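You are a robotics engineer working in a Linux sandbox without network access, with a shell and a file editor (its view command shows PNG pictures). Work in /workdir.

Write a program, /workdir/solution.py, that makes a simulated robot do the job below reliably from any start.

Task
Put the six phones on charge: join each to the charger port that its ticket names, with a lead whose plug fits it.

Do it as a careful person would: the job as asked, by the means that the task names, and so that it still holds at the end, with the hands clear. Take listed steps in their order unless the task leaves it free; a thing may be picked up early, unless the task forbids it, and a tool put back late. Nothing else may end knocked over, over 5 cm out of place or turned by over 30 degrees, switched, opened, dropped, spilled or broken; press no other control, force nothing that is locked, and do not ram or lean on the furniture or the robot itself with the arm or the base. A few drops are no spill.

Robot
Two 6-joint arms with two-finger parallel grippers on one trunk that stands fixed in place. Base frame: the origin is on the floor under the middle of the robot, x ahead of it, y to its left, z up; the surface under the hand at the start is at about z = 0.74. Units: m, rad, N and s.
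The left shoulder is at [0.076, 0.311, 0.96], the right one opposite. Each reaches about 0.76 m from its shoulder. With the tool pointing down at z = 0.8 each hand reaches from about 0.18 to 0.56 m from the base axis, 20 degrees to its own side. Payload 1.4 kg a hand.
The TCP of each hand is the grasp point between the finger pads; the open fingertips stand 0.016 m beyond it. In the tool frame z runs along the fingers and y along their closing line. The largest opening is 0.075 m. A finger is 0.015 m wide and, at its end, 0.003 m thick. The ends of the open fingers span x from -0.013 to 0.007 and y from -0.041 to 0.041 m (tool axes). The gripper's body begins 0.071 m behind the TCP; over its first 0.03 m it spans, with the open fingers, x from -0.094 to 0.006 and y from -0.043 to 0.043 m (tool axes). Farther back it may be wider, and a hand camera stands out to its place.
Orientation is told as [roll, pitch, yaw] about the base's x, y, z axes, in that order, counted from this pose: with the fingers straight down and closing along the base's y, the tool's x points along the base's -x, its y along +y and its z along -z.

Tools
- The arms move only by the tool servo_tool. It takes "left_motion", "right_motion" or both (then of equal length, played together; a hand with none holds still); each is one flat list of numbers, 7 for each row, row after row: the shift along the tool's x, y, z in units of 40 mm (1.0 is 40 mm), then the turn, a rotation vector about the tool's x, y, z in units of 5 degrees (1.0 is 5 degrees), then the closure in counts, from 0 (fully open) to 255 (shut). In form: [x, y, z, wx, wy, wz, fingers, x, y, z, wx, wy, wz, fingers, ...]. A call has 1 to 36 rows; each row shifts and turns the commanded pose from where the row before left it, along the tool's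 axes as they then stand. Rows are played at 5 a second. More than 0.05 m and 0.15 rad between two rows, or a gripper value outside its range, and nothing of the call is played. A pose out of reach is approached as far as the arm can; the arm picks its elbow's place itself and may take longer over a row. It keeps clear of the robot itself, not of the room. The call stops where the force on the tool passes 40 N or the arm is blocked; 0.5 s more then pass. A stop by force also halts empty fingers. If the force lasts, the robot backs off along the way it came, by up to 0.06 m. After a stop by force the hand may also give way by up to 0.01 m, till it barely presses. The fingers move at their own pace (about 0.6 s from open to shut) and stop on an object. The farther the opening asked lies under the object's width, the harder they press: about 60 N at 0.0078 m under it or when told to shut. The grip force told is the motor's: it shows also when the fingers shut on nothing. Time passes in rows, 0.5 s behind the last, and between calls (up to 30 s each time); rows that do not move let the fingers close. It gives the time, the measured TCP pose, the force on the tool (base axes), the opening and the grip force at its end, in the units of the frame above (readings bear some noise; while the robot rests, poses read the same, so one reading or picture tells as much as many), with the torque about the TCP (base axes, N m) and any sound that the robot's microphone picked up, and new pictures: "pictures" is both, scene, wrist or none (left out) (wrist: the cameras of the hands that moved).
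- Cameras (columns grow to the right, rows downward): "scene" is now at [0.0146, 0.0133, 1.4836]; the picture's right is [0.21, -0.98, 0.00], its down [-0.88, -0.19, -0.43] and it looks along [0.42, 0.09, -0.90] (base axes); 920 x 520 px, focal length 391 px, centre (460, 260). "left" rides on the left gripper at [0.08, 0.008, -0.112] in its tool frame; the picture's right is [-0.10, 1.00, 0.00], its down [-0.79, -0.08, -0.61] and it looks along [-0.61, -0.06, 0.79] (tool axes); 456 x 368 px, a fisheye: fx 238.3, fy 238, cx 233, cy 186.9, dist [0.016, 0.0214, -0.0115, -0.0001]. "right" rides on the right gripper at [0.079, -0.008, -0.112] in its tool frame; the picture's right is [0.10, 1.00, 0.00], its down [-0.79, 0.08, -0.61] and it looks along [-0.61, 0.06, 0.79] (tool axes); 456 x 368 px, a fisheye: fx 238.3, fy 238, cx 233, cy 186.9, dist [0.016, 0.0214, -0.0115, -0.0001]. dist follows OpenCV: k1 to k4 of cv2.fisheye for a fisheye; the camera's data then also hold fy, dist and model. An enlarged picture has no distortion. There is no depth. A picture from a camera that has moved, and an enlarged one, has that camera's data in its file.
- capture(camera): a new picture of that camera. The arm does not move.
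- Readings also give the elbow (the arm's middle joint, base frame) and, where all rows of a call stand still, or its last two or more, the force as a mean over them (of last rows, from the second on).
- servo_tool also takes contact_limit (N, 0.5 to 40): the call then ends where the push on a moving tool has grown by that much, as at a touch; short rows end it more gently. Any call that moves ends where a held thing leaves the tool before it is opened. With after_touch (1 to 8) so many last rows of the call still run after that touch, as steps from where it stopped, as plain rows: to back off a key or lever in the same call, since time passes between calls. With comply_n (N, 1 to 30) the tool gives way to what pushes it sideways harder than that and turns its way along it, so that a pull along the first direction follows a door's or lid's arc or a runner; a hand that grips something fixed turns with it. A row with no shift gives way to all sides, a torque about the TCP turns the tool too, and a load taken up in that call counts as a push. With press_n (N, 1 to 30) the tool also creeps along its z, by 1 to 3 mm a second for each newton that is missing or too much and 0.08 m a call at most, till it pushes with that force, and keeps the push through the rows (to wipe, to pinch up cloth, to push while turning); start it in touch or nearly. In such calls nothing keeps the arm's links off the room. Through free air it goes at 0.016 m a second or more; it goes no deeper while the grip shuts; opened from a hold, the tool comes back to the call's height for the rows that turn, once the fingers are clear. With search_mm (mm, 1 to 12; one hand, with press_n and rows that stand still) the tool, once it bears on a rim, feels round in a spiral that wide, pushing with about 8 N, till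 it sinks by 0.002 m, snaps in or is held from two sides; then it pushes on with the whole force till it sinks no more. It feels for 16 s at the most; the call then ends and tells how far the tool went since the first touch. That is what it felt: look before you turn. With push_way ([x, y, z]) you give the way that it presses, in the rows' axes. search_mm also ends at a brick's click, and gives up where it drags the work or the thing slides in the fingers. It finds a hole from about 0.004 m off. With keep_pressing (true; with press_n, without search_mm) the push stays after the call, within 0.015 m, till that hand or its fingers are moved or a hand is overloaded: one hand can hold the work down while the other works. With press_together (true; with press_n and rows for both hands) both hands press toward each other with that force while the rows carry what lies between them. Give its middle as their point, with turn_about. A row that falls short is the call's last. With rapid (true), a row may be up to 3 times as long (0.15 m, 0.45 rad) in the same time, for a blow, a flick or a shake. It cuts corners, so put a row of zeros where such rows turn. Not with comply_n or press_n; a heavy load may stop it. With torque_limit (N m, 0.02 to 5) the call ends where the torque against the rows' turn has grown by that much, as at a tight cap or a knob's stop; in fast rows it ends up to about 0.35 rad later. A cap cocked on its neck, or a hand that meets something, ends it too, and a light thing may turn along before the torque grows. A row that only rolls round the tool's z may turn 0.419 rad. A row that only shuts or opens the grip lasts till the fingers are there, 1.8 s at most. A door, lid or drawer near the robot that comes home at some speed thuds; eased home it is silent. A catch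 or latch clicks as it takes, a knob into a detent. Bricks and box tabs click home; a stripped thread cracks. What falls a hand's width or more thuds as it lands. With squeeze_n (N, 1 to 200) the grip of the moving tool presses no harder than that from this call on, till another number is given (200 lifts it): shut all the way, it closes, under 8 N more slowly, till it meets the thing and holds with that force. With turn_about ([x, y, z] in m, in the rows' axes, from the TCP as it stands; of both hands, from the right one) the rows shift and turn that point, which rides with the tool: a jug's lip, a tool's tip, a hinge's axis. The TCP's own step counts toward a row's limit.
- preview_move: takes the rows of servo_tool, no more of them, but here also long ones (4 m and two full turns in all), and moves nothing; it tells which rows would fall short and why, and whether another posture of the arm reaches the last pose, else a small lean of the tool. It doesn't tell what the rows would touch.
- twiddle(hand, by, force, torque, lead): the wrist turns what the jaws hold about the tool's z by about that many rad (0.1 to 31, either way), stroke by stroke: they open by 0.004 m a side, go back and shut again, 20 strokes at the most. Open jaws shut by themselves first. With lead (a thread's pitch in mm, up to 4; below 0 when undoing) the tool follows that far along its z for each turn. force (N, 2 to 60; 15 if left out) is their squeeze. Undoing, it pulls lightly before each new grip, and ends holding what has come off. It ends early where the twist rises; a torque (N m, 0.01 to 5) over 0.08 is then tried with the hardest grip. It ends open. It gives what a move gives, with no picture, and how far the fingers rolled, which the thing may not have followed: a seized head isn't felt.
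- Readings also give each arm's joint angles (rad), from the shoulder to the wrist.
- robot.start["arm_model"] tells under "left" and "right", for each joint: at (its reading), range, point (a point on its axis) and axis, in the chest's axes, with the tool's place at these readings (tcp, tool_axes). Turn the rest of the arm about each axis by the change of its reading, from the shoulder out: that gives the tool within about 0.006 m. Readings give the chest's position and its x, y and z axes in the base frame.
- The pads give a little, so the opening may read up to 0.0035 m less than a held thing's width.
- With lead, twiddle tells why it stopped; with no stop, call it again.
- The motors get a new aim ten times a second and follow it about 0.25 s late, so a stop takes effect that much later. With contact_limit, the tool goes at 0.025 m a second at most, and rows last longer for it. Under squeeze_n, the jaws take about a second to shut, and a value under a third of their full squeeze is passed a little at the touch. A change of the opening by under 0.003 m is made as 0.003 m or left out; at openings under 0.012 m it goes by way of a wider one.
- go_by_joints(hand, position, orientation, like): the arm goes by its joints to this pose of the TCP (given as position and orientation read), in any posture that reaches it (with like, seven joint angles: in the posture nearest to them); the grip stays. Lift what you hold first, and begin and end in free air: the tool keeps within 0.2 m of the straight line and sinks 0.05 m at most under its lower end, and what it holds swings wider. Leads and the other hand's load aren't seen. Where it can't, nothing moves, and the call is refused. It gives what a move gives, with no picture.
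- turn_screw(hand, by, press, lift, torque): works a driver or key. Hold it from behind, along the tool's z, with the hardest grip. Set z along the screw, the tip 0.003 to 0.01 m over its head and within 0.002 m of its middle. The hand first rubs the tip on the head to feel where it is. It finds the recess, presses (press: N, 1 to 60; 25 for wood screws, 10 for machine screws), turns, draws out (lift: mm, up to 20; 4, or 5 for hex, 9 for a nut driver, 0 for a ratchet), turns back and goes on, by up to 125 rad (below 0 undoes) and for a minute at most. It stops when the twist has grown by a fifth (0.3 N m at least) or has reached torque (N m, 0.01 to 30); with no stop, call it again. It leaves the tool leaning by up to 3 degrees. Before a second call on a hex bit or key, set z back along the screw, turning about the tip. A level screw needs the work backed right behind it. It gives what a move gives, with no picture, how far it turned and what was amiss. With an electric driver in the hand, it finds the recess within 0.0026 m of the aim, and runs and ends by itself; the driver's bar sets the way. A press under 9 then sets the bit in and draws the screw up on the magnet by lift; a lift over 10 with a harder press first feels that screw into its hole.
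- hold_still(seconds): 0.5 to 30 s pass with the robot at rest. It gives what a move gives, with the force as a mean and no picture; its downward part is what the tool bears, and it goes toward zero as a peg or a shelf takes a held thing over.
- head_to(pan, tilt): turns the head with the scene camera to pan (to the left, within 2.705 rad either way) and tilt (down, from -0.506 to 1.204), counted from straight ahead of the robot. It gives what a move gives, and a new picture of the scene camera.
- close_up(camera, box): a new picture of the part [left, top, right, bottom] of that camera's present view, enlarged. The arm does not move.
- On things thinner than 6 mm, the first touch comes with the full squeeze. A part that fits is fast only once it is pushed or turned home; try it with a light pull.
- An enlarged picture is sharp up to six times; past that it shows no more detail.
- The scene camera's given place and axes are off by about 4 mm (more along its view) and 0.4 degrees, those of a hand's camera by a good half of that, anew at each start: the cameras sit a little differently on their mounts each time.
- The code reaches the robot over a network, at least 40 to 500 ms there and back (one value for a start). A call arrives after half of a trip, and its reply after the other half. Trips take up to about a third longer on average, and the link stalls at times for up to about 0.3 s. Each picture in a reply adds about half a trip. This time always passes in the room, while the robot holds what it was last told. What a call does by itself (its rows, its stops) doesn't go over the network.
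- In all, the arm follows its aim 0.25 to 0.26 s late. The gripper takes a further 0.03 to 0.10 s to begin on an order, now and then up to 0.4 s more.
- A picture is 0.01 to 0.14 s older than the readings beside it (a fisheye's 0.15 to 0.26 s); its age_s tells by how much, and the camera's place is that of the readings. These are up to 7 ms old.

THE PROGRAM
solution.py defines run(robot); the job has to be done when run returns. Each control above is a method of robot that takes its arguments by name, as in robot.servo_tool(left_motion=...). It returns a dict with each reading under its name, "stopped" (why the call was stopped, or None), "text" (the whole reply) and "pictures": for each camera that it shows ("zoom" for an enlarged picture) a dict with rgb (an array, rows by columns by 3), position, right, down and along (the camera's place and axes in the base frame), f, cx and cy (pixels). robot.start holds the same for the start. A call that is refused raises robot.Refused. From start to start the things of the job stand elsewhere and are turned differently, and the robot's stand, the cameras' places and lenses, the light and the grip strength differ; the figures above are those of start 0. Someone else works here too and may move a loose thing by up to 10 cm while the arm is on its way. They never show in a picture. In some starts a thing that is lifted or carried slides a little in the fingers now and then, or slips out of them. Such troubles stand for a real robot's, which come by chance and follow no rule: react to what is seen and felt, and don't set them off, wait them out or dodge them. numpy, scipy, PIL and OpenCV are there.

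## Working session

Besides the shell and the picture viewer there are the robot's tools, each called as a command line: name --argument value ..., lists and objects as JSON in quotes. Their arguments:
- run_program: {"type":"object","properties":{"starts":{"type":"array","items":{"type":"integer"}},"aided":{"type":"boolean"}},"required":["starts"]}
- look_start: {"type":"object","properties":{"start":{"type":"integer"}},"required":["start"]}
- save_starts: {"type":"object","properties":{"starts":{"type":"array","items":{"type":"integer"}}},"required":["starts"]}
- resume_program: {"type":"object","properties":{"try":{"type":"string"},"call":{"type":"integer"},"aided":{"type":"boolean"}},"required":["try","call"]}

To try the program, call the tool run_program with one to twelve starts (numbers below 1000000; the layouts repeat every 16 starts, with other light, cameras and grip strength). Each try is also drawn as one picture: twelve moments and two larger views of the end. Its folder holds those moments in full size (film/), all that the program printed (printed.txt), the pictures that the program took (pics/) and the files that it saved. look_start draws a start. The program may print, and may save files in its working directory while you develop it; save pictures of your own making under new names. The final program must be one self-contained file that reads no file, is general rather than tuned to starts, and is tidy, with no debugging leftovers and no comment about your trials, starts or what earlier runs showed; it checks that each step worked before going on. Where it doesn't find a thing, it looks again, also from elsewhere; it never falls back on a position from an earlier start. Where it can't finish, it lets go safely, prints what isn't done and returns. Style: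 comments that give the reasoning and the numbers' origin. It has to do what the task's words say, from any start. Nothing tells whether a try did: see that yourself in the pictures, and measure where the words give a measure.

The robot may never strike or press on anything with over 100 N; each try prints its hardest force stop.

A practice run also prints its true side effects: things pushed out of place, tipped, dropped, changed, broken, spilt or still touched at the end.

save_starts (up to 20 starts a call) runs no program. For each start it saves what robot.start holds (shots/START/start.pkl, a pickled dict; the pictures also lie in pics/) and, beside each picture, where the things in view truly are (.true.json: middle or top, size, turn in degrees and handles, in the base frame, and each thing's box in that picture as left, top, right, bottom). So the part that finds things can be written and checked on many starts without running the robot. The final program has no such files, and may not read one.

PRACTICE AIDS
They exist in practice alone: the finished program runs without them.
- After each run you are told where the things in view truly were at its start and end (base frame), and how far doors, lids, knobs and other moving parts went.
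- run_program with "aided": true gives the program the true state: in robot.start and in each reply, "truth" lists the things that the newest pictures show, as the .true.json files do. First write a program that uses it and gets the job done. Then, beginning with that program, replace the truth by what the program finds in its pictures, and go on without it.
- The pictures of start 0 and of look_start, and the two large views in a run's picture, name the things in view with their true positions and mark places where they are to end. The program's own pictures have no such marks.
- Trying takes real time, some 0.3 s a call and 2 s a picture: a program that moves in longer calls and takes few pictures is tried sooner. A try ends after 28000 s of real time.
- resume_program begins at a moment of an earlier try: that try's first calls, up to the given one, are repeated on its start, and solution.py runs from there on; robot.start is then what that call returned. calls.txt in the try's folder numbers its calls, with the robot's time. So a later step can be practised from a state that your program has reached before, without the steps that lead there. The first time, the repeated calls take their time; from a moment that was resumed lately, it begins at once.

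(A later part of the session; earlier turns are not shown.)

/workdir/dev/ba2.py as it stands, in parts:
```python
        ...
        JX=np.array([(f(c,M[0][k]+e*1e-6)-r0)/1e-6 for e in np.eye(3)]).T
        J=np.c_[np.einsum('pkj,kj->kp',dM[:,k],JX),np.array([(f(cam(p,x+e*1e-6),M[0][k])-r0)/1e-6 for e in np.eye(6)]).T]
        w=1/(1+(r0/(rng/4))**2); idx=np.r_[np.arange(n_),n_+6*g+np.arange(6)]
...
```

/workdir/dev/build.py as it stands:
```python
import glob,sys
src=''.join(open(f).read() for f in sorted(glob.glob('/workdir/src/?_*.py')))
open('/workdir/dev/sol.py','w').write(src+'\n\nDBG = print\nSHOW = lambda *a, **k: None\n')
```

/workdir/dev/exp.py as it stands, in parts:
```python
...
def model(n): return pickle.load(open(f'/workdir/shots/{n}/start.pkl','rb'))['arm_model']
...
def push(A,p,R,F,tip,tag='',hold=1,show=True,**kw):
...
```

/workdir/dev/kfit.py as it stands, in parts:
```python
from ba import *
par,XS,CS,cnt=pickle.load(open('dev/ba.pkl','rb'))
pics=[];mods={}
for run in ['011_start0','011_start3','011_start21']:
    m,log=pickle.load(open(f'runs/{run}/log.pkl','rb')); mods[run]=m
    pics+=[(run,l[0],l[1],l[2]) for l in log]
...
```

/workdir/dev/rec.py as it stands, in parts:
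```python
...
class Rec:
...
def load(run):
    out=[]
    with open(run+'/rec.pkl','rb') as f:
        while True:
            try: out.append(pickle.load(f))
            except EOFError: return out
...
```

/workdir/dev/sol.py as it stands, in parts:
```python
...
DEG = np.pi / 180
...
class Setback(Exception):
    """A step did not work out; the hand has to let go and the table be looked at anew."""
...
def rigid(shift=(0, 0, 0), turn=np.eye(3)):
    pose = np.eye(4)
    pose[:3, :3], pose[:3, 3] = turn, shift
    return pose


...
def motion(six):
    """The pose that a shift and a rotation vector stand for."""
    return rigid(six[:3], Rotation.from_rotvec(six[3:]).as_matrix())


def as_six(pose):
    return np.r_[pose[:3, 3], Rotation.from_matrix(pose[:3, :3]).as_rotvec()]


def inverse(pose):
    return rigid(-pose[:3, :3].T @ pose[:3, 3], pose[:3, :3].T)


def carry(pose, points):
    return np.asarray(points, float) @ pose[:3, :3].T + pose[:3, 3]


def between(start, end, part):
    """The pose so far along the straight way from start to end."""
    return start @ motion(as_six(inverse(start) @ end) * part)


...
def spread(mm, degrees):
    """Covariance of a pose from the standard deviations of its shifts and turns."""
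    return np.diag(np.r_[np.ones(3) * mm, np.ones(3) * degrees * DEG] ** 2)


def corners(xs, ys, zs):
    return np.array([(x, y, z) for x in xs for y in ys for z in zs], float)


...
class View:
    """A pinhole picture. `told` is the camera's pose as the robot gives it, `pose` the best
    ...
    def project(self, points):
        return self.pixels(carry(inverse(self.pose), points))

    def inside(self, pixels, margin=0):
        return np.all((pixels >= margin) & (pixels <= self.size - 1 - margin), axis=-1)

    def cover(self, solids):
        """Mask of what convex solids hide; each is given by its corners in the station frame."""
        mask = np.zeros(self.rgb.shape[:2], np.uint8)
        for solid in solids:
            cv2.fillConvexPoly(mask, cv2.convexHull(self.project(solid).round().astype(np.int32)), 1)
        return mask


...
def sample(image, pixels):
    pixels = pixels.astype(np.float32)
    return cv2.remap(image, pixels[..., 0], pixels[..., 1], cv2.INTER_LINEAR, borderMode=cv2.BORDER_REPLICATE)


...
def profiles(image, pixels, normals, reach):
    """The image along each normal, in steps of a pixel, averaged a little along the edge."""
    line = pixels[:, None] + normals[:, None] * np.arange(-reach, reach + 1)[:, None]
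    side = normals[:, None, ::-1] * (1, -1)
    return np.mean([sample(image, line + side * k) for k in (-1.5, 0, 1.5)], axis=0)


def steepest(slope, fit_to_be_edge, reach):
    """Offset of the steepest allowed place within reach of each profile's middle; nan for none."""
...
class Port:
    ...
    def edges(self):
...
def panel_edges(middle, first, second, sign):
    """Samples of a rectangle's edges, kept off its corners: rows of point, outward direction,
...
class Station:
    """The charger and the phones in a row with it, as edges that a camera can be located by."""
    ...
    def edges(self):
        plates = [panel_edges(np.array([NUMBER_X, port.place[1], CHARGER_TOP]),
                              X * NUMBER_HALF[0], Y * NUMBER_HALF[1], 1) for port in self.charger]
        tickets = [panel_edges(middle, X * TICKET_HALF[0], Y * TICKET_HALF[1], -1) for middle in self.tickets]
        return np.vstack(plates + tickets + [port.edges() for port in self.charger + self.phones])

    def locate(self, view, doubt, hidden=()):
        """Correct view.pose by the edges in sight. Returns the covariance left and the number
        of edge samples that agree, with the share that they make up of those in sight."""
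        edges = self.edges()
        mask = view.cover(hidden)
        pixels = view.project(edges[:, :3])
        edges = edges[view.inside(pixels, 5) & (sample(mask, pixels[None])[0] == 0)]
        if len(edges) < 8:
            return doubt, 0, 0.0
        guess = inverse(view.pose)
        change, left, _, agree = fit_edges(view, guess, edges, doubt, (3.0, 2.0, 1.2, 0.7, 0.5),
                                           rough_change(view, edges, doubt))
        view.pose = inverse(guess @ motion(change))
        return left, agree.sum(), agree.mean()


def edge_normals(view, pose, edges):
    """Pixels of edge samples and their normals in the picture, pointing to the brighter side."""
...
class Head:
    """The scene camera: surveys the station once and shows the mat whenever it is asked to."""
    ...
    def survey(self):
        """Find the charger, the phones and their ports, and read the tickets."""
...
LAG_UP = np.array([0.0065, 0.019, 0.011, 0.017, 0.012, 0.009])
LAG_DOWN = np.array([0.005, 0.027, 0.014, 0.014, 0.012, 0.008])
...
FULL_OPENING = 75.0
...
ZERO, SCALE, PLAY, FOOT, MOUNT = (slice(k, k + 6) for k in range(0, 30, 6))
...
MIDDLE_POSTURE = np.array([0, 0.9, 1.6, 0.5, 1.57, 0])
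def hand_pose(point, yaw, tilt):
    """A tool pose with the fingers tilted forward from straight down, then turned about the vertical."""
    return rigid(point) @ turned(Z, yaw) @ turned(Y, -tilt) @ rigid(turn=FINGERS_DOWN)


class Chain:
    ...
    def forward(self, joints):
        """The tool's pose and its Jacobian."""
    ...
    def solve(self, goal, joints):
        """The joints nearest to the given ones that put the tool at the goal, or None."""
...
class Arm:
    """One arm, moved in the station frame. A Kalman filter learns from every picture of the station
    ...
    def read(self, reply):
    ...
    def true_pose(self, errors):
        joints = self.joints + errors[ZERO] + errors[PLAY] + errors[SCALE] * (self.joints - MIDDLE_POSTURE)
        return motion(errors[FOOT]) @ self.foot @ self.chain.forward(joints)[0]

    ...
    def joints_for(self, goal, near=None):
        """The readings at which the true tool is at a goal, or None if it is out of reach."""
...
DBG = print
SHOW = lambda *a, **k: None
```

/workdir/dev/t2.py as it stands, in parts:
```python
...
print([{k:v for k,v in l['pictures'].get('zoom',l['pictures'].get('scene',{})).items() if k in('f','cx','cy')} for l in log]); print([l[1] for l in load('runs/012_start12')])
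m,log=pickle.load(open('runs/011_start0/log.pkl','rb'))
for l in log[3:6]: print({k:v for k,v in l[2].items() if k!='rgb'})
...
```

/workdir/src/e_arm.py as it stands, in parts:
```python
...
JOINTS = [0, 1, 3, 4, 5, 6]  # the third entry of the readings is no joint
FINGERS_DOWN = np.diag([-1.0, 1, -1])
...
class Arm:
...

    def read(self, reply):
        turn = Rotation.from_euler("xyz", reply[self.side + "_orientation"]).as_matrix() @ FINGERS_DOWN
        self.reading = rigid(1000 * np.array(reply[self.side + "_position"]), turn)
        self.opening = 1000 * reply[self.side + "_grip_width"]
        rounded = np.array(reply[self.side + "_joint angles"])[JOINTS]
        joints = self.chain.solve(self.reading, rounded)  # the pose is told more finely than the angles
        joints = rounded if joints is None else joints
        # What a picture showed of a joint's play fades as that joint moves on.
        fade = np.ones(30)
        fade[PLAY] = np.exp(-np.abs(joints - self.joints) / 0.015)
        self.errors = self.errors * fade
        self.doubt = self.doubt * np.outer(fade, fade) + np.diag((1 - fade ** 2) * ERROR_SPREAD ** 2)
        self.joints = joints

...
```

```bash
cd /workdir; cat >> src/e_arm.py <<'E'

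    def reaches(self, goal):
        """Whether the goal leaves every joint, the elbow above all, room to correct and to push."""
        joints = self.joints_for(goal)
        return joints is not None and joints[2] > 0.5 and np.abs(joints - self.chain.limits.T).min() > 0.12

    def play(self, commands, hold=1):
        """Run through commanded poses (base frame). Returns whether no stop ended it."""
        rows = []
        for command in commands:
            six = as_six(inverse(self.command) @ command)
            count = int(max(np.linalg.norm(six[:3]) / 48, np.linalg.norm(six[3:]) / 0.145)) + 1  # a row's limits
            for k in range(count, 0, -1):
                following = between(self.command, command, 1 / k)
                six = as_six(inverse(self.command) @ following)
                rows.append([*(six[:3] / 40), *(six[3:] / (5 * DEG)), self.closure])
                self.command = following
        rows += [[0] * 6 + [self.closure]] * hold
        for k in range(0, len(rows), 36):
            reply = self.robot.servo_tool(**{self.side + "_motion": np.ravel(rows[k:k + 36]).astype(float).tolist()})
            self.read(reply)
            if reply["stopped"]:
                DBG('stopped:', reply["stopped"])
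                self.command = self.reading  # a stop drops what was commanded
                return False
        return True

    def lead(self, joints, travel):
        """The joint commands that leave the arm at `joints` after this travel."""
        way = np.clip(travel / 0.003, -1, 1)
        return joints + (LAG_UP - LAG_DOWN) / 2 + way * (LAG_UP + LAG_DOWN) / 2

    def move(self, *goals, step=30.0, hold=1):
        """Take the true tool through the goals along straight lines, so many mm a row."""
        commands, pose, joints = [], self.pose, self.joints
        for goal in goals:
            six = as_six(inverse(pose) @ goal)
            count = int(max(np.linalg.norm(six[:3]) / step, np.linalg.norm(six[3:]) / 0.11)) + 1
            for k in range(1, count + 1):
                following = self.joints_for(between(pose, goal, k / count), joints)
                if following is None:
                    raise Setback("out of reach")
                commands.append(self.chain.forward(self.lead(following, (following - joints) * count))[0])
                joints = following
            pose = goal
        if not self.play(commands, hold):
            raise Setback("the arm was stopped")

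    def grip(self, opening):
        self.closure = float(np.clip(255 * (1 - opening / FULL_OPENING), 0, 255))
        self.play([], hold=2)

    def park(self):
        """High and to the side, where the head camera sees past the arm."""
        place = [0.25, 0.5 * self.sign, 1.0]
        joints = self.chain.solve(hand_pose(1000 * np.array(place), 0, 0), MIDDLE_POSTURE)
        reply = self.robot.go_by_joints(hand=self.side, position=place, orientation=[0, 0, 0],
                                        like=np.insert(joints, 2, 0).tolist())
        self.read(reply)
        self.command = self.reading if reply["stopped"] else hand_pose(1000 * np.array(place), 0, 0)

    def camera(self, errors):
        return self.true_pose(errors) @ self.mount @ motion(errors[MOUNT])

    def look(self, point, width):
        """An enlarged picture from the hand's camera that is about so many mm wide at a point."""
        seen = carry(inverse(self.camera(self.errors)), point)
        lens, size = self.lens, np.array(self.lens["rgb"].shape[1::-1])
        angle = np.arctan2(np.linalg.norm(seen[:2]), seen[2])
        radius = lens["f"] * angle * (1 + np.dot(lens["dist"], angle ** np.arange(2, 10, 2)))
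        middle = (lens["cx"], lens["cy"]) + radius * seen[:2] / np.linalg.norm(seen[:2])
        half = np.clip(lens["f"] * np.arctan(width / 2 / np.linalg.norm(seen)), size[0] / 12, size[1] / 2)
        middle = np.clip(middle, half, size - half)
        reply = self.robot.close_up(camera=self.side, box=[int(v) for v in np.r_[middle - half, middle + half]])
        self.read(reply)
        view = View(reply["pictures"]["zoom"])
        self.mount = inverse(self.reading) @ view.told
        view.pose = self.camera(self.errors)
        return view

    def fingers(self):
        """Convex solids that hold the two fingers with a little to spare (station frame)."""
        pose, solids = self.pose, []
        for sign in (1, -1):
            levels = [corners(xs, sign * (self.opening / 2 + np.array([-0.7, thick])), [z]) for xs, thick, z in
                      (((-6, 8), 5, 18), ((-30, 8), 14, -14), ((-85, 8), 45, -70))]
            solids += [carry(pose, np.vstack(levels[:2])), carry(pose, np.vstack(levels[1:]))]
        return solids

    def learn(self, model, seen, doubt_of):
        """Filter update: model(errors) is a pose that was found to be `seen`. doubt_of(before) gives
        its covariance now from the one before."""

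    def locate(self, view, station, hidden=(), least=25):
        """Correct the arm's model by the station's edges in a picture just taken."""
        before = self.camera(self.errors)
        slopes = np.transpose([as_six(self.camera(self.errors + step) @ inverse(before)) / 1e-5
                               for step in 1e-5 * np.eye(30)])
        doubt = slopes @ self.doubt @ slopes.T
        left, count, share = station.locate(view, doubt, self.fingers() + list(hidden))
        good = count >= least and share > 0.4
        change = as_six(view.pose @ inverse(before))
        SHOW('locate', self, view, station, hidden, before, doubt, count, share)
        if good:
            gain = self.doubt @ slopes.T @ np.linalg.inv(doubt)
            for _ in range(3):  # the first corrections are too large to be linear
                self.errors = self.errors + gain @ as_six(view.pose @ inverse(self.camera(self.errors)))
            self.doubt = self.doubt - gain @ (doubt - left) @ gain.T
        view.pose = self.camera(self.errors)
        return good
E
python3 - <<'E'
s=open('/workdir/src/e_arm.py').read()
a=s.index("    def learn(self"); b=s.index("    def locate(self")
s=s[:a]+s[b:]
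s=s.replace("        change = as_six(view.pose @ inverse(before))\n","")
open('/workdir/src/e_arm.py','w').write(s)
E
python3 dev/build.py
cat > dev/dbg.py <<'E'
"""Overlays and logs (development only)."""
import sol, cv2, numpy as np, os
from sol import *
np.set_printoptions(precision=2,suppress=True,linewidth=200)
state=dict(robot=None,dir='ov',save=True,verbose=True)
def n(): return getattr(state['robot'],'n',0)
def dbg(*a): print(f'[{n()}]',*a)
def save(tag,im,flip):
    if not state['save']: return
    os.makedirs(state['dir'],exist_ok=True)
    im=im.clip(0,255).astype(np.uint8)
    if flip: im=im[::-1,::-1]
    k=0
    while os.path.exists(f"{state['dir']}/{n():04d}{'abcdefghijklmnopqrstuvwxyz'[k%26]*(1+k//26)}_{tag}.jpg"): k+=1
    cv2.imwrite(f"{state['dir']}/{n():04d}{'abcdefghijklmnopqrstuvwxyz'[k%26]*(1+k//26)}_{tag}.jpg",im[...,::-1],[cv2.IMWRITE_JPEG_QUALITY,93,cv2.IMWRITE_JPEG_SAMPLING_FACTOR,cv2.IMWRITE_JPEG_SAMPLING_FACTOR_444])
def dots(im,uv,col,r=1.0):
    for u,v in uv:
        if abs(u)<5000 and abs(v)<5000: cv2.circle(im,(int(round(u*8)),int(round(v*8))),int(r*8),col,-1,cv2.LINE_AA,3)
def show(tag,*a):
    if tag=='locate':
        arm,view,station,hidden,before,doubt,count,share=a
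        tp=arm.pose[:3,3]; d=view.pose@inverse(before); S=np.c_[np.eye(3),np.cross(tp,np.eye(3))]
        if state['verbose']: dbg('locate',arm.side,'at',tp.round(0),'n',count,'share %.2f'%share,'d',carry(d,tp)-tp,as_six(d)[3:]/DEG,'sig',np.sqrt(np.diag(S@doubt@S.T)))
        im=view.rgb.clip(0,255).astype(np.uint8); m=view.cover(arm.fingers()+list(hidden))
        cv2.drawContours(im,cv2.findContours(m,cv2.RETR_LIST,cv2.CHAIN_APPROX_NONE)[0],-1,(0,200,255),1)
        dots(im,view.project(station.edges()[:,:3]),(255,0,255)); save('loc',im,True)
    elif tag=='plug':
        view,pose,pts,agree=a
        if view.size[0]>500 and not state.get('scene'): return
        im=view.rgb.clip(0,255).astype(np.uint8); uv=view.project(carry(pose,pts))
        if len(pts): dots(im,uv[agree],(0,255,0),.7); dots(im,uv[~agree],(255,0,0),.7)
        save('plug',im,view.size[0]<500)
    elif tag=='image': save(a[0],a[1],False)
def install(robot,**kw):
    state.update(robot=robot,**kw); sol.DBG=dbg; sol.SHOW=show
E
cat > solution.py <<'E'
import sys; sys.path.insert(0,'/workdir/dev')
from sol import *
from rec import Rec
import dbg
def run(robot):
    robot=Rec(robot); dbg.install(robot)
    arms=[Arm(robot,s) for s in ('left','right')]
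    for a in arms: a.park()
    h=Head(robot); h.survey()
    for a in arms:
        a.foot=h.correction; s=a.sign
        a.move(hand_pose((-150,s*200,130),0,30*DEG),hand_pose((-100,s*20,75),0,30*DEG))
        a.locate(a.look((10,0,40),260),h.station)
        for p,yaw,at in (((-45,0,52),0,(0,0,35)),((-60,s*250,55),0,(20,s*250,35)),((-140,s*200,50),-s*35,(10,s*60,35)),((-130,s*60,50),s*35,(10,s*170,35)),((-45,-s*60,50),0,(0,-s*60,35)),((-120,0,45),0,(0,0,35))):
            T=hand_pose(p,yaw*DEG,30*DEG); a.move(T); print('   err',a.pose[:3,3]-T[:3,3])
            a.locate(a.look(at,240),h.station)
            if p[1]==0 and p[0]==-45:
                a.look(carry(a.pose,(0,0,10)),110); a.grip(20); a.locate(a.look(carry(a.pose,(0,0,5)),60),h.station); a.grip(75)
        print(a.errors[ZERO]/DEG,a.errors[FOOT][:3],a.errors[FOOT][3:]/DEG,a.errors[MOUNT][:3])
        a.move(hand_pose((-150,s*200,130),0,30*DEG)); a.park()
E
```

```text
(no output)
```

run_program --starts '[3,6]'

```text
start 3: the program crashed; ended at 11 s after 9 calls; force stops 0; side effects: none; picture: runs/014_start3/film.png
truly, at the start (base frame, m): white lead middle [0.354, 0.02, 0.744]; white wide plug middle [0.498, -0.008, 0.744], turned -109.0 degrees; white small plug middle [0.477, -0.046, 0.744], turned -106.0 degrees; black lead middle [0.358, 0.369, 0.742]; black wide plug middle [0.498, 0.394, 0.744], turned -88.0 degrees; black pin plug middle [0.504, 0.352, 0.744], turned -88.0 degrees; yellow lead middle [0.301, -0.305, 0.742]; yellow wide plug middle [0.407, -0.209, 0.744], turned -56.0 degrees; yellow small plug middle [0.431, -0.244, 0.744], turned -56.0 degrees; teal lead middle [0.331, 0.234, 0.742]; teal wide plug middle [0.469, 0.198, 0.744], turned -113.0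 degrees; teal small plug middle [0.453, 0.159, 0.744], turned -113.0 degrees; pink lead middle [0.296, 0.034, 0.743]; pink wide plug middle [0.428, 0.087, 0.744], turned -77.0 degrees; pink small plug middle [0.44, 0.049, 0.744], turned -76.0 degrees; brown lead middle [0.261, -0.032, 0.742]
truly, at the end (base frame, m): white lead middle [0.354, 0.02, 0.744]; white wide plug middle [0.498, -0.008, 0.744], turned -109.0 degrees; white small plug middle [0.477, -0.046, 0.744], turned -106.0 degrees; black lead middle [0.358, 0.369, 0.742]; black wide plug middle [0.498, 0.394, 0.744], turned -88.0 degrees; black pin plug middle [0.504, 0.352, 0.744], turned -88.0 degrees; yellow lead middle [0.301, -0.305, 0.742]; yellow wide plug middle [0.407, -0.209, 0.744], turned -56.0 degrees; yellow small plug middle [0.431, -0.244, 0.744], turned -56.0 degrees; teal lead middle [0.331, 0.234, 0.742]; teal wide plug middle [0.469, 0.198, 0.744], turned -113.0 degrees; teal small plug middle [0.453, 0.159, 0.744], turned -113.0 degrees; pink lead middle [0.296, 0.034, 0.743]; pink wide plug middle [0.428, 0.087, 0.744], turned -77.0 degrees; pink small plug middle [0.44, 0.049, 0.744], turned -76.0 degrees; brown lead middle [0.261, -0.032, 0.742]
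[7] port 1 {'small': (0.81, array([61., 29.])), 'pin': (0.46, array([46., 29.]))}
[7] port 2 {'small': (0.47, array([50., 29.])), 'pin': (0.76, array([61., 29.]))}
[7] port 3 {'small': (0.73, array([61., 30.])), 'pin': (0.43, array([75., 30.]))}
[7] port 4 {'small': (0.82, array([61., 29.])), 'pin': (0.46, array([75., 29.]))}
[7] port 5 {'small': (0.86, array([61., 29.])), 'pin': (0.5, array([75., 29.]))}
[7] port 6 {'small': (0.3, array([47., 30.])), 'pin': (0.72, array([60., 29.]))}
[7] tickets [2 4 6 1 5 3] [1.   1.   0.99 1.   0.99 0.99] [0.66 0.64 0.77 0.56 0.77 0.77]
Traceback (most recent call last):
  File "solution.py", line 13, in run
    a.locate(a.look((10,0,40),260),h.station)
             ~~~~~~^^^^^^^^^^^^^^^
  File "/workdir/dev/sol.py", line 736, in look
    self.read(reply)
    ~~~~~~~~~^^^^^^^
  File "/workdir/dev/sol.py", line 633, in read
    turn = Rotation.from_euler("xyz", reply[self.side + "_orientation"]).as_matrix() @ FINGERS_DOWN
                                      ~~~~~^^^^^^^^^^^^^^^^^^^^^^^^^^^^
KeyError: 'left_orientation'

start 6: the program crashed; ended at 11 s after 9 calls; force stops 0; side effects: none; picture: runs/014_start6/film.png
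truly, at the start (base frame, m): white lead middle [0.354, -0.001, 0.743]; white wide plug middle [0.491, -0.037, 0.744], turned -112.0 degrees; white small plug middle [0.478, -0.077, 0.744], turned -113.0 degrees; black lead middle [0.359, 0.327, 0.742]; black wide plug middle [0.495, 0.371, 0.744], turned -80.0 degrees; black pin plug middle [0.507, 0.33, 0.744], turned -80.0 degrees; yellow lead middle [0.278, -0.307, 0.742]; yellow wide plug middle [0.396, -0.226, 0.744], turned -64.0 degrees; yellow small plug middle [0.415, -0.263, 0.744], turned -64.0 degrees; teal lead middle [0.362, 0.175, 0.742]; teal wide plug middle [0.488, 0.185, 0.744], turned -66.0 degrees; teal small plug middle [0.506, 0.147, 0.744], turned -67.0 degrees; pink lead middle [0.332, 0.044, 0.743]; pink wide plug middle [0.45, 0.126, 0.744], turned -66.0 degrees; pink small plug middle [0.468, 0.088, 0.744], turned -64.0 degrees; brown lead middle [0.324, -0.142, 0.742]
truly, at the end (base frame, m): white lead middle [0.354, -0.001, 0.743]; white wide plug middle [0.491, -0.037, 0.744], turned -112.0 degrees; white small plug middle [0.478, -0.077, 0.744], turned -113.0 degrees; black lead middle [0.359, 0.327, 0.742]; black wide plug middle [0.495, 0.371, 0.744], turned -80.0 degrees; black pin plug middle [0.507, 0.33, 0.744], turned -80.0 degrees; yellow lead middle [0.278, -0.307, 0.742]; yellow wide plug middle [0.396, -0.226, 0.744], turned -64.0 degrees; yellow small plug middle [0.415, -0.263, 0.744], turned -64.0 degrees; teal lead middle [0.362, 0.175, 0.742]; teal wide plug middle [0.488, 0.185, 0.744], turned -66.0 degrees; teal small plug middle [0.506, 0.147, 0.744], turned -67.0 degrees; pink lead middle [0.332, 0.044, 0.743]; pink wide plug middle [0.45, 0.126, 0.744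], turned -66.0 degrees; pink small plug middle [0.468, 0.088, 0.744], turned -64.0 degrees; brown lead middle [0.324, -0.142, 0.742]
[7] port 1 {'small': (0.8, array([60., 29.])), 'pin': (0.45, array([46., 29.]))}
[7] port 2 {'small': (0.51, array([48., 29.])), 'pin': (0.85, array([60., 29.]))}
[7] port 3 {'small': (0.79, array([59., 30.])), 'pin': (0.47, array([73., 30.]))}
[7] port 4 {'small': (0.87, array([60., 30.])), 'pin': (0.5, array([46., 30.]))}
[7] port 5 {'small': (0.88, array([61., 31.])), 'pin': (0.53, array([75., 31.]))}
[7] port 6 {'small': (0.27, array([47., 30.])), 'pin': (0.69, array([60., 30.]))}
[7] tickets [2 4 6 1 5 3] [0.99 0.98 0.99 0.98 0.98 0.99] [0.69 0.68 0.79 0.63 0.77 0.75]
Traceback (most recent call last):
  File "solution.py", line 13, in run
    a.locate(a.look((10,0,40),260),h.station)
             ~~~~~~^^^^^^^^^^^^^^^
  File "/workdir/dev/sol.py", line 736, in look
    self.read(reply)
    ~~~~~~~~~^^^^^^^
  File "/workdir/dev/sol.py", line 633, in read
    turn = Rotation.from_euler("xyz", reply[self.side + "_orientation"]).as_matrix() @ FINGERS_DOWN
                                      ~~~~~^^^^^^^^^^^^^^^^^^^^^^^^^^^^
KeyError: 'left_orientation'
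```

```bash
cd /workdir; python3 - <<'E'
s=open('/workdir/src/e_arm.py').read()
a=s.index("    def read(self"); b=s.index("        # What a picture showed")
s=s[:a]+'''    def read(self, reply):
        turn = Rotation.from_euler("xyz", reply[self.side + "_orientation"]).as_matrix() @ FINGERS_DOWN
        self.opening = 1000 * reply[self.side + "_grip_width"]
        self.follow(rigid(1000 * np.array(reply[self.side + "_position"]), turn),
                    np.array(reply[self.side + "_joint angles"])[JOINTS])

    def follow(self, reading, roughly):
        self.reading = reading
        joints = self.chain.solve(reading, roughly)  # the pose is told more finely than the angles
        joints = roughly if joints is None else joints
'''+s[b:]
s=s.replace('''        self.read(reply)
        view = View(reply["pictures"]["zoom"])
        self.mount = inverse(self.reading) @ view.told
''','''        view = View(reply["pictures"]["zoom"])
        self.follow(view.told @ inverse(self.mount), self.joints)
''')
open('/workdir/src/e_arm.py','w').write(s)
s=open('/workdir/src/c_scene.py').read()
import re
s=re.sub(r"        DBG\('port'.*\n","",s); s=re.sub(r"        DBG\('tickets'.*\n","",s)
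open('/workdir/src/c_scene.py','w').write(s)
E
python3 dev/build.py
```

```text
(no output)
```

run_program --starts '[3]'

```text
start 3: the program ran to its end; ended at 60 s after 47 calls; force stops 0; side effects: none; picture: runs/015_start3/film.png
truly, at the start (base frame, m): white lead middle [0.354, 0.02, 0.744]; white wide plug middle [0.498, -0.008, 0.744], turned -109.0 degrees; white small plug middle [0.477, -0.046, 0.744], turned -106.0 degrees; black lead middle [0.358, 0.369, 0.742]; black wide plug middle [0.498, 0.394, 0.744], turned -88.0 degrees; black pin plug middle [0.504, 0.352, 0.744], turned -88.0 degrees; yellow lead middle [0.301, -0.305, 0.742]; yellow wide plug middle [0.407, -0.209, 0.744], turned -56.0 degrees; yellow small plug middle [0.431, -0.244, 0.744], turned -56.0 degrees; teal lead middle [0.331, 0.234, 0.742]; teal wide plug middle [0.469, 0.198, 0.744], turned -113.0 degrees; teal small plug middle [0.453, 0.159, 0.744], turned -113.0 degrees; pink lead middle [0.296, 0.034, 0.743]; pink wide plug middle [0.428, 0.087, 0.744], turned -77.0 degrees; pink small plug middle [0.44, 0.049, 0.744], turned -76.0 degrees; brown lead middle [0.261, -0.032, 0.742]
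truly, at the end (base frame, m): white lead middle [0.354, 0.02, 0.744]; white wide plug middle [0.498, -0.008, 0.744], turned -109.0 degrees; white small plug middle [0.477, -0.046, 0.744], turned -106.0 degrees; black lead middle [0.358, 0.369, 0.742]; black wide plug middle [0.498, 0.394, 0.744], turned -88.0 degrees; black pin plug middle [0.504, 0.352, 0.744], turned -88.0 degrees; yellow lead middle [0.301, -0.305, 0.742]; yellow wide plug middle [0.407, -0.209, 0.744], turned -56.0 degrees; yellow small plug middle [0.431, -0.244, 0.744], turned -56.0 degrees; teal lead middle [0.331, 0.234, 0.742]; teal wide plug middle [0.469, 0.198, 0.744], turned -113.0 degrees; teal small plug middle [0.453, 0.159, 0.744], turned -113.0 degrees; pink lead middle [0.296, 0.034, 0.743]; pink wide plug middle [0.428, 0.087, 0.744], turned -77.0 degrees; pink small plug middle [0.44, 0.049, 0.744], turned -76.0 degrees; brown lead middle [0.261, -0.032, 0.742]
[9] locate left at [-103.   20.   74.] n 181 share 0.99 d [3.57 3.1  0.82] [ 3.3  -0.06 -3.19] sig [12.26 12.4  11.52]
   err [-1.88  0.43  0.24]
[11] locate left at [-47.   1.  52.] n 187 share 0.99 d [-1.23 -2.05  0.15] [ 0.32 -0.21  0.03] sig [1.76 1.91 2.24]
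[14] locate left at [-48.  -2.  52.] n 33 share 0.97 d [-0.38  0.26 -0.57] [0.05 0.08 0.01] sig [0.63 0.55 0.94]
   err [-0.3   1.26  0.42]
[17] locate left at [-60. 251.  56.] n 75 share 1.00 d [-5.   -3.02 -1.21] [-0.54  0.36  0.28] sig [3.69 2.96 3.14]
   err [ 1.42 -0.32  1.38]
[19] locate left at [-138.  200.   52.] n 237 share 1.00 d [3.39 1.49 0.74] [ 0.1  -0.21  0.14] sig [2.43 1.88 1.62]
   err [-2.54  0.13 -0.26]
[21] locate left at [-134.   61.   49.] n 118 share 1.00 d [ 3.74 -1.14  1.53] [-0.53 -0.51 -0.26] sig [1.72 1.82 1.15]
   err [-0.32  0.95  1.06]
[23] locate left at [-46. -58.  50.] n 214 share 1.00 d [2.11 1.9  0.67] [-0.22 -0.19  0.76] sig [1.43 1.54 1.8 ]
   err [-1.62  1.34 -1.92]
[25] locate left at [-121.    1.   44.] n 198 share 1.00 d [-3.65  3.55 -4.71] [ 0.97  0.86 -0.08] sig [1.12 1.23 1.23]
[ 0.23  0.01 -0.25  1.22  1.33 -3.05] [ 5.55 -4.89  0.82] [ 0.17 -0.45 -0.12] [-1.   -0.39 -1.16]
[29] locate right at [-103.  -20.   74.] n 171 share 0.95 d [ 2.27 -6.71 -4.02] [ 2.44 -0.25 -3.27] sig [12.17 12.58 11.68]
   err [-1.91 -1.16  0.99]
[31] locate right at [-47.  -1.  53.] n 191 share 1.00 d [-1.75  1.2  -0.39] [-0.16  0.1  -0.11] sig [1.88 2.   2.68]
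[34] locate right at [-48.  -0.  53.] n 28 share 1.00 d [ 0.02 -0.24  0.03] [-0.02  0.01 -0.02] sig [0.62 0.58 0.81]
   err [ 1.   -2.51 -0.13]
[37] locate right at [ -59. -252.   55.] n 74 share 1.00 d [-3.01 -0.74  4.49] [ 0.01 -0.01 -0.43] sig [3.57 2.75 3.18]
   err [0.55 0.77 2.86]
[39] locate right at [-139. -199.   53.] n 245 share 1.00 d [ 1.38 -1.68 -1.33] [-0.36  0.15 -0.27] sig [2.36 1.98 1.65]
   err [-1.9   2.56  1.32]
[41] locate right at [-133.  -58.   51.] n 124 share 1.00 d [3.7  0.06 0.46] [ 0.57 -0.26  0.12] sig [1.75 1.92 1.22]
   err [-0.62  0.29  1.46]
[43] locate right at [-47.  60.  50.] n 210 share 1.00 d [ 2.21 -1.21  1.7 ] [ 0.31 -0.33 -0.67] sig [1.49 1.61 2.11]
   err [-2.24 -0.16 -2.95]
[45] locate right at [-121.    1.   44.] n 194 share 1.00 d [-3.76 -4.44 -5.17] [-1.2   0.87  0.22] sig [1.15 1.28 1.3 ]
[-0.35  0.28 -0.3  -0.45 -0.67  4.44] [-0.63 -9.71 -1.59] [-0.73 -0.64  0.11] [ 0.06 -0.45 -0.74]
```

```bash
cd /workdir; ls runs/015_start3/pics | grep png | tr '\n' ' '; python3 dev/mont.py -c 4 v/a.png runs/015_start3/ov/*; cat > dev/mont.py <<'E'
import sys,os
from PIL import Image, ImageDraw
def mont(files,out,cols=3,size=None):
    ims=[]
    for f in files:
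        im=Image.open(f).convert('RGB')
        if im.width==456 and f.endswith('png'): im=im.rotate(180)
        if size: im=im.resize((size,int(size*im.height/im.width)),Image.LANCZOS)
        ImageDraw.Draw(im).text((3,3),os.path.basename(f),fill=(255,255,0))
        ims.append(im)
    w=max(i.width for i in ims);h=max(i.height for i in ims)
    W=Image.new('RGB',(w*min(cols,len(ims)),h*((len(ims)+cols-1)//cols)))
    for k,i in enumerate(ims): W.paste(i,((k%cols)*w,(k//cols)*h))
    W.save(out)
if __name__=='__main__':
    a=sys.argv[1:]; cols=3;size=None
    while a[0][0]=='-':
        if a[0]=='-c': cols=int(a[1])
        if a[0]=='-s': size=int(a[1])
        a=a[2:]
    mont(a[1:],a[0],cols,size=size)
E
python3 dev/mont.py -c 4 v/a.png $(ls runs/015_start3/ov/* | head -8)
```

```text
000_left.png 000_right.png 000_scene.png 003_scene.png 004_zoom.png 005_zoom.png 006_zoom.png 007_zoom.png 010_zoom.png 012_zoom.png 013_zoom.png 015_zoom.png 019_zoom.png 021_zoom.png 024_zoom.png 027_zoom.png 029_zoom.png 034_zoom.png 037_zoom.png 038_zoom.png 040_zoom.png 044_zoom.png 046_zoom.png 049_zoom.png 051_zoom.png 053_zoom.png 
```

View /workdir/v/a.png

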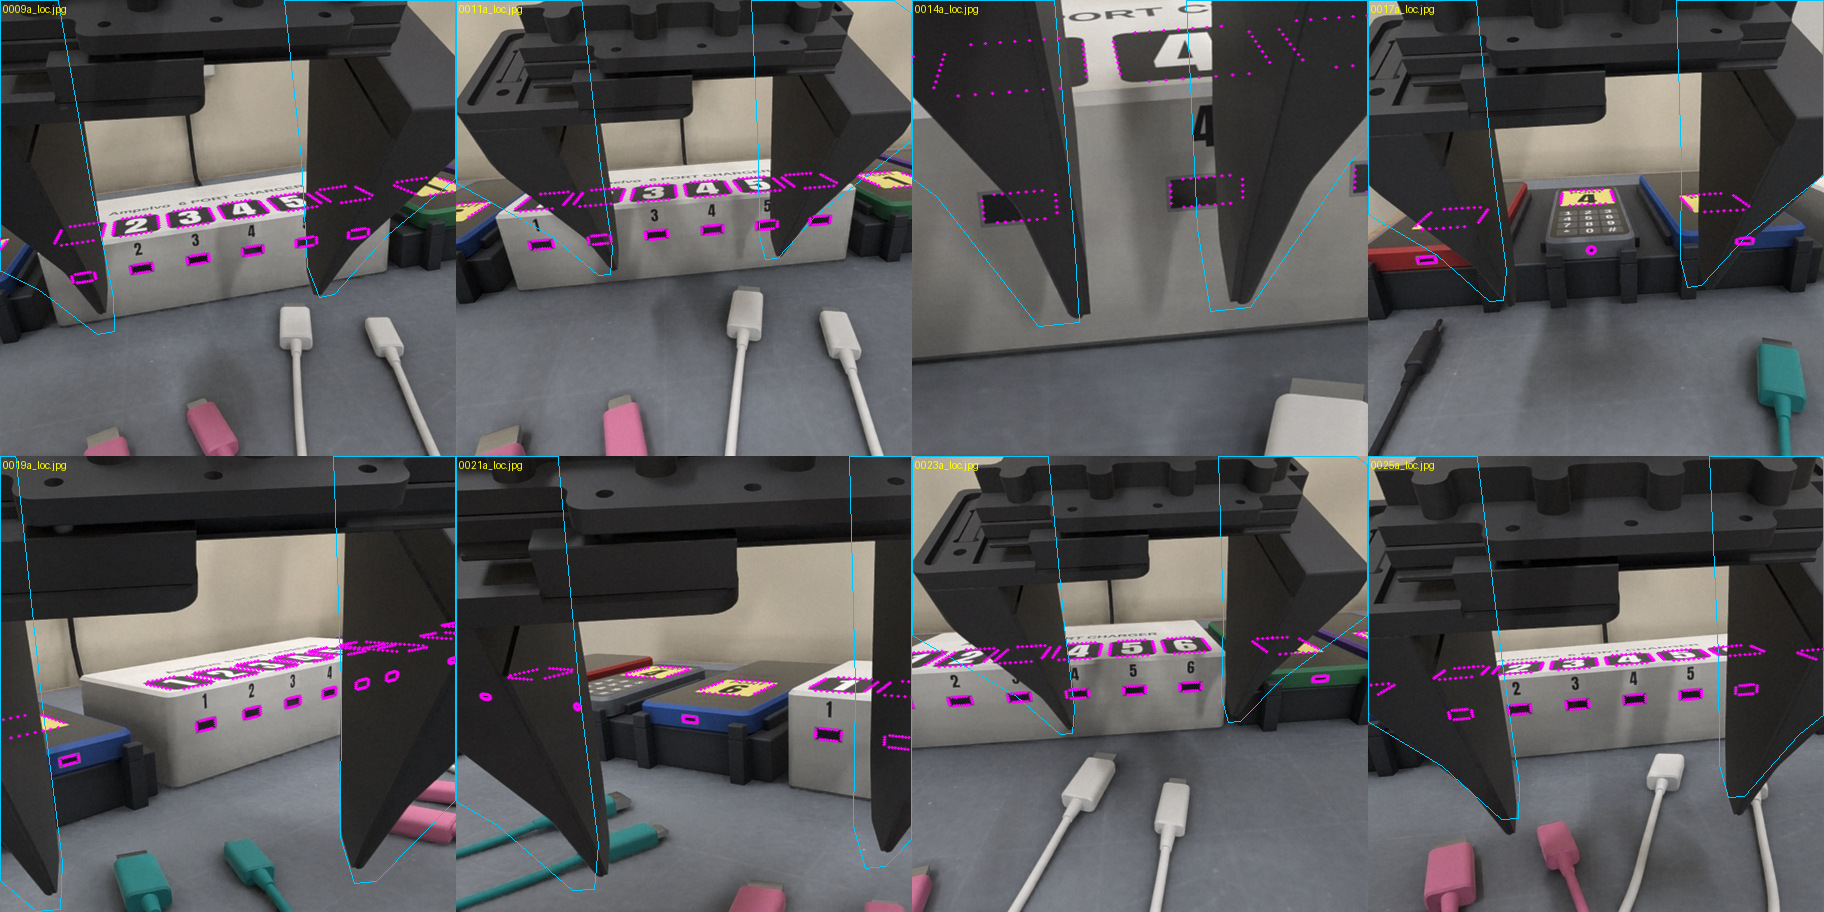

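```bash
cd /workdir; python3 - <<'E'
s=open('/workdir/src/e_arm.py').read()
s=s.replace("        SHOW('locate', self, view, station, hidden, before, doubt, count, share)\n","")
s=s.replace("        view.pose = self.camera(self.errors)\n        return good","        view.pose = self.camera(self.errors)\n        SHOW('locate', self, view, station, hidden, before, doubt, count, share)\n        return good")
open('/workdir/src/e_arm.py','w').write(s)
E
python3 dev/build.py
cat > dev/ba3.py <<'E'
import sys,pickle; sys.path.insert(0,'/workdir/dev')
import sol
from sol import *
from rec import *
np.set_printoptions(precision=2,suppress=True,linewidth=200)
par=dict(pw=6.6,ph=2.8,top=50.,nx=21.8,nl=16.4,nw=13.9,tl=20.2,tw=19.1,qw=4.6,qh=1.7,rr=2.,bz=0.,bx=0.)
for i,(y,tx) in enumerate(zip([340,252,166,-166,-254,-342],[51.4,84.4,54.4,50.6,53.8,82.9])):
    par.update({f'y{i}':y,f'x{i}':0.,f'z{i}':30.,f'tz{i}':36.8,f'tx{i}':tx})
def edges(p):
    E=[]
    for i in range(6):
        y=(2.5-i)*34
        E+=[panel_edges(np.array([0,y,30.]),Y*p['pw'],Z*p['ph'],1),panel_edges(np.array([p['nx'],y,p['top']]),X*p['nl'],Y*p['nw'],1)]
        E+=[panel_edges(np.array([p[f'tx{i}'],p[f'y{i}'],p[f'tz{i}']]),X*p['tl'],Y*p['tw'],-1)]
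        c=np.array([p[f'x{i}'],p[f'y{i}'],p[f'z{i}']])
        if i in(1,5):
            a=np.arange(16)*np.pi/8; o=np.outer(np.cos(a),Y)+np.outer(np.sin(a),Z); E+=[np.hstack([c+o*p['rr'],o,np.cross(o,X),np.ones((16,1))])]
        else: E+=[np.vstack([np.r_[c+o*h+al*l*t,o,al,1] for o,h,al,l,n in ((Y,p['qw'],Z,p['qh'],4),(-Y,p['qw'],Z,p['qh'],4),(Z,p['qh'],Y,p['qw'],7),(-Z,p['qh'],Y,p['qw'],7)) for t in np.linspace(-.65,.65,n)])]
    E+=[np.array([np.r_[p['bx'],y,p['bz'],-Z,Y,-1] for y in np.linspace(-95,95,20)])]
    return np.vstack(E)
if __name__=='__main__':
    pics=[]; st=Station(); st.phones=[Port('',k,par[f'y{i}']) for i,k in enumerate('small pin small small small pin'.split())]; st.tickets=[np.array([par[f'tx{i}'],par[f'y{i}'],36.8]) for i in range(6)]
    _,XS,_,cnt=pickle.load(open('dev/ba.pkl','rb')); k=0
    for run in ['011_start0','011_start3','011_start21']:
        m,log=pickle.load(open(f'runs/{run}/log.pkl','rb'))
        for side,r,p in log:
            x=XS[k]; c=cnt[k]; k+=1
            v=View(p); v.pose=rigid(v.told[:3,3]+x[:3]*1e3-(545,22,740),Rotation.from_rotvec(x[3:]).as_matrix()@v.told[:3,:3]); v.grey=v.rgb.mean(2); v.rgb=v.grey[...,None]
            hid=[]
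            if side!='scene':
                if c<45: continue
                A=Arm.__new__(Arm); A.opening=75; rd=rigid(1000*np.array(r[side+'_position']),Rotation.from_euler('xyz',r[side+'_orientation']).as_matrix()@FINGERS_DOWN)
                T=v.pose@inverse(v.told)@rd; A.true_pose=lambda e:T; A.errors=0; hid=A.fingers()
            _,n,sh=st.locate(v,spread(2,.6),hid); v.mask=v.cover(hid)
            if sh>.75: pics.append((run,side,r,v,m))
            else: print('drop',run,side,n,sh)
    names=list(par); n_=len(names); prior=np.array([1/5**2]*n_); p0=np.array([par[k] for k in names],float)
    for it,reach in enumerate([1.5,1.5,1,1,.7,.7,.5,.5]):
        E=edges(par); dE=[]
        for k in names:
            q=dict(par); q[k]+=1e-4; dE.append((edges(q)[:,:3]-E[:,:3])/1e-4)
        dE=np.array(dE); H=np.zeros((n_+6*len(pics),)*2); b=np.zeros(len(H)); tot=[]
        for g,(run,side,r,v,m) in enumerate(pics):
            T=inverse(v.pose); px,nn=edge_normals(v,T,E); k=v.inside(px,5)&(sample(v.mask,px[None])[0]==0); px,nn=px[k],nn[k]; pts=E[k,:3]
            seen=carry(T,pts); sc=v.f/seen[:,2]; R=max(2,round(reach*np.median(sc)))
            line=profiles(v.grey,px,nn,R+4); sl=ndimage.gaussian_filter1d(line,1.0,order=1); off=steepest(sl,sl>2+.03*line,R); ok=np.isfinite(off)
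            ac=np.c_[nn,-np.sum(nn*seen[:,:2],1)/seen[:,2]]@T[:3,:3]
            J=(np.c_[np.einsum('pkj,kj->kp',dE[:,k],ac),ac,np.cross(pts,ac)]*sc[:,None])[ok]; r0=off[ok]
            w=1/(1+(r0/(R/4))**2)/.2**2; idx=np.r_[np.arange(n_),n_+6*g+np.arange(6)]
            H[np.ix_(idx,idx)]+=J.T@(J*w[:,None]); b[idx]+=J.T@(w*r0); tot+=list(r0)
            i=n_+6*g+np.arange(6); H[i,i]+=1/np.array([10,10,10,.03,.03,.03])**2
        H[range(n_),range(n_)]+=prior; b[:n_]+=prior*(p0-np.array([par[k] for k in names]))
        d=np.linalg.solve(H,b)
        for k,vv in zip(names,d): par[k]+=vv
        for g,p in enumerate(pics): p[3].pose=inverse(inverse(p[3].pose)@motion(d[n_+6*g:n_+6*g+6]))
        print(it,len(tot),np.median(np.abs(tot)),flush=True)
    C=np.linalg.inv(H)
    print({k:(round(float(v),2)) for k,v in par.items()})
    pickle.dump([(run,side,r,v.pose,v.told,C[n_+6*g:n_+6*g+6,n_+6*g:n_+6*g+6],m) for g,(run,side,r,v,m) in enumerate(pics)],open('dev/ba3.pkl','wb'))
    for run,side,r,v,m in pics:
        if side=='scene': x=as_six(v.told@inverse(v.pose)); print(run,x[:3],x[3:]/DEG)
E
python3 dev/ba3.py
```

```text
drop 011_start21 left 34 0.53125
drop 011_start21 right 195 0.7276119402985075
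0 25734 0.16793210804462433
1 25746 0.10845071077346802
2 25739 0.10501009225845337
3 25740 0.10405941307544708
4 25737 0.1038937121629715
5 25735 0.10290556401014328
6 25738 0.10245084390044212
7 25724 0.10150925070047379
{'pw': 6.7, 'ph': 2.89, 'top': 50.09, 'nx': 21.85, 'nl': 16.48, 'nw': 13.98, 'tl': 20.11, 'tw': 19.13, 'qw': 4.52, 'qh': 1.44, 'rr': 1.9, 'bz': 0.19, 'bx': 0.24, 'y0': 340.08, 'x0': -0.3, 'z0': 30.06, 'tz0': 36.78, 'tx0': 51.22, 'y1': 252.08, 'x1': -0.24, 'z1': 30.0, 'tz1': 36.62, 'tx1': 84.28, 'y2': 166.09, 'x2': -0.06, 'z2': 29.97, 'tz2': 36.74, 'tx2': 54.39, 'y3': -165.97, 'x3': 0.09, 'z3': 29.93, 'tz3': 36.67, 'tx3': 50.59, 'y4': -253.97, 'x4': -0.04, 'z4': 29.99, 'tz4': 36.64, 'tx4': 53.58, 'y5': -342.07, 'x5': 0.18, 'z5': 29.75, 'tz5': 36.35, 'tx5': 82.68}
011_start0 [546.5   24.15 736.5 ] [ 0.33 -0.39 -0.02]
011_start0 [546.34  24.12 736.62] [ 0.31 -0.27 -0.03]
011_start0 [546.33  24.12 736.69] [ 0.3  -0.33 -0.02]
011_start3 [542.02  15.87 742.19] [-0.21 -0.49  0.03]
011_start3 [541.87  15.76 742.41] [-0.25 -0.51  0.02]
011_start3 [541.89  15.73 742.42] [-0.26 -0.39  0.02]
011_start21 [545.36  11.33 743.59] [-0.36 -0.85 -0.09]
011_start21 [544.95  11.17 744.19] [-0.44 -0.81 -0.12]
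011_start21 [545.06  11.13 744.07] [-0.44 -0.83 -0.12]
```

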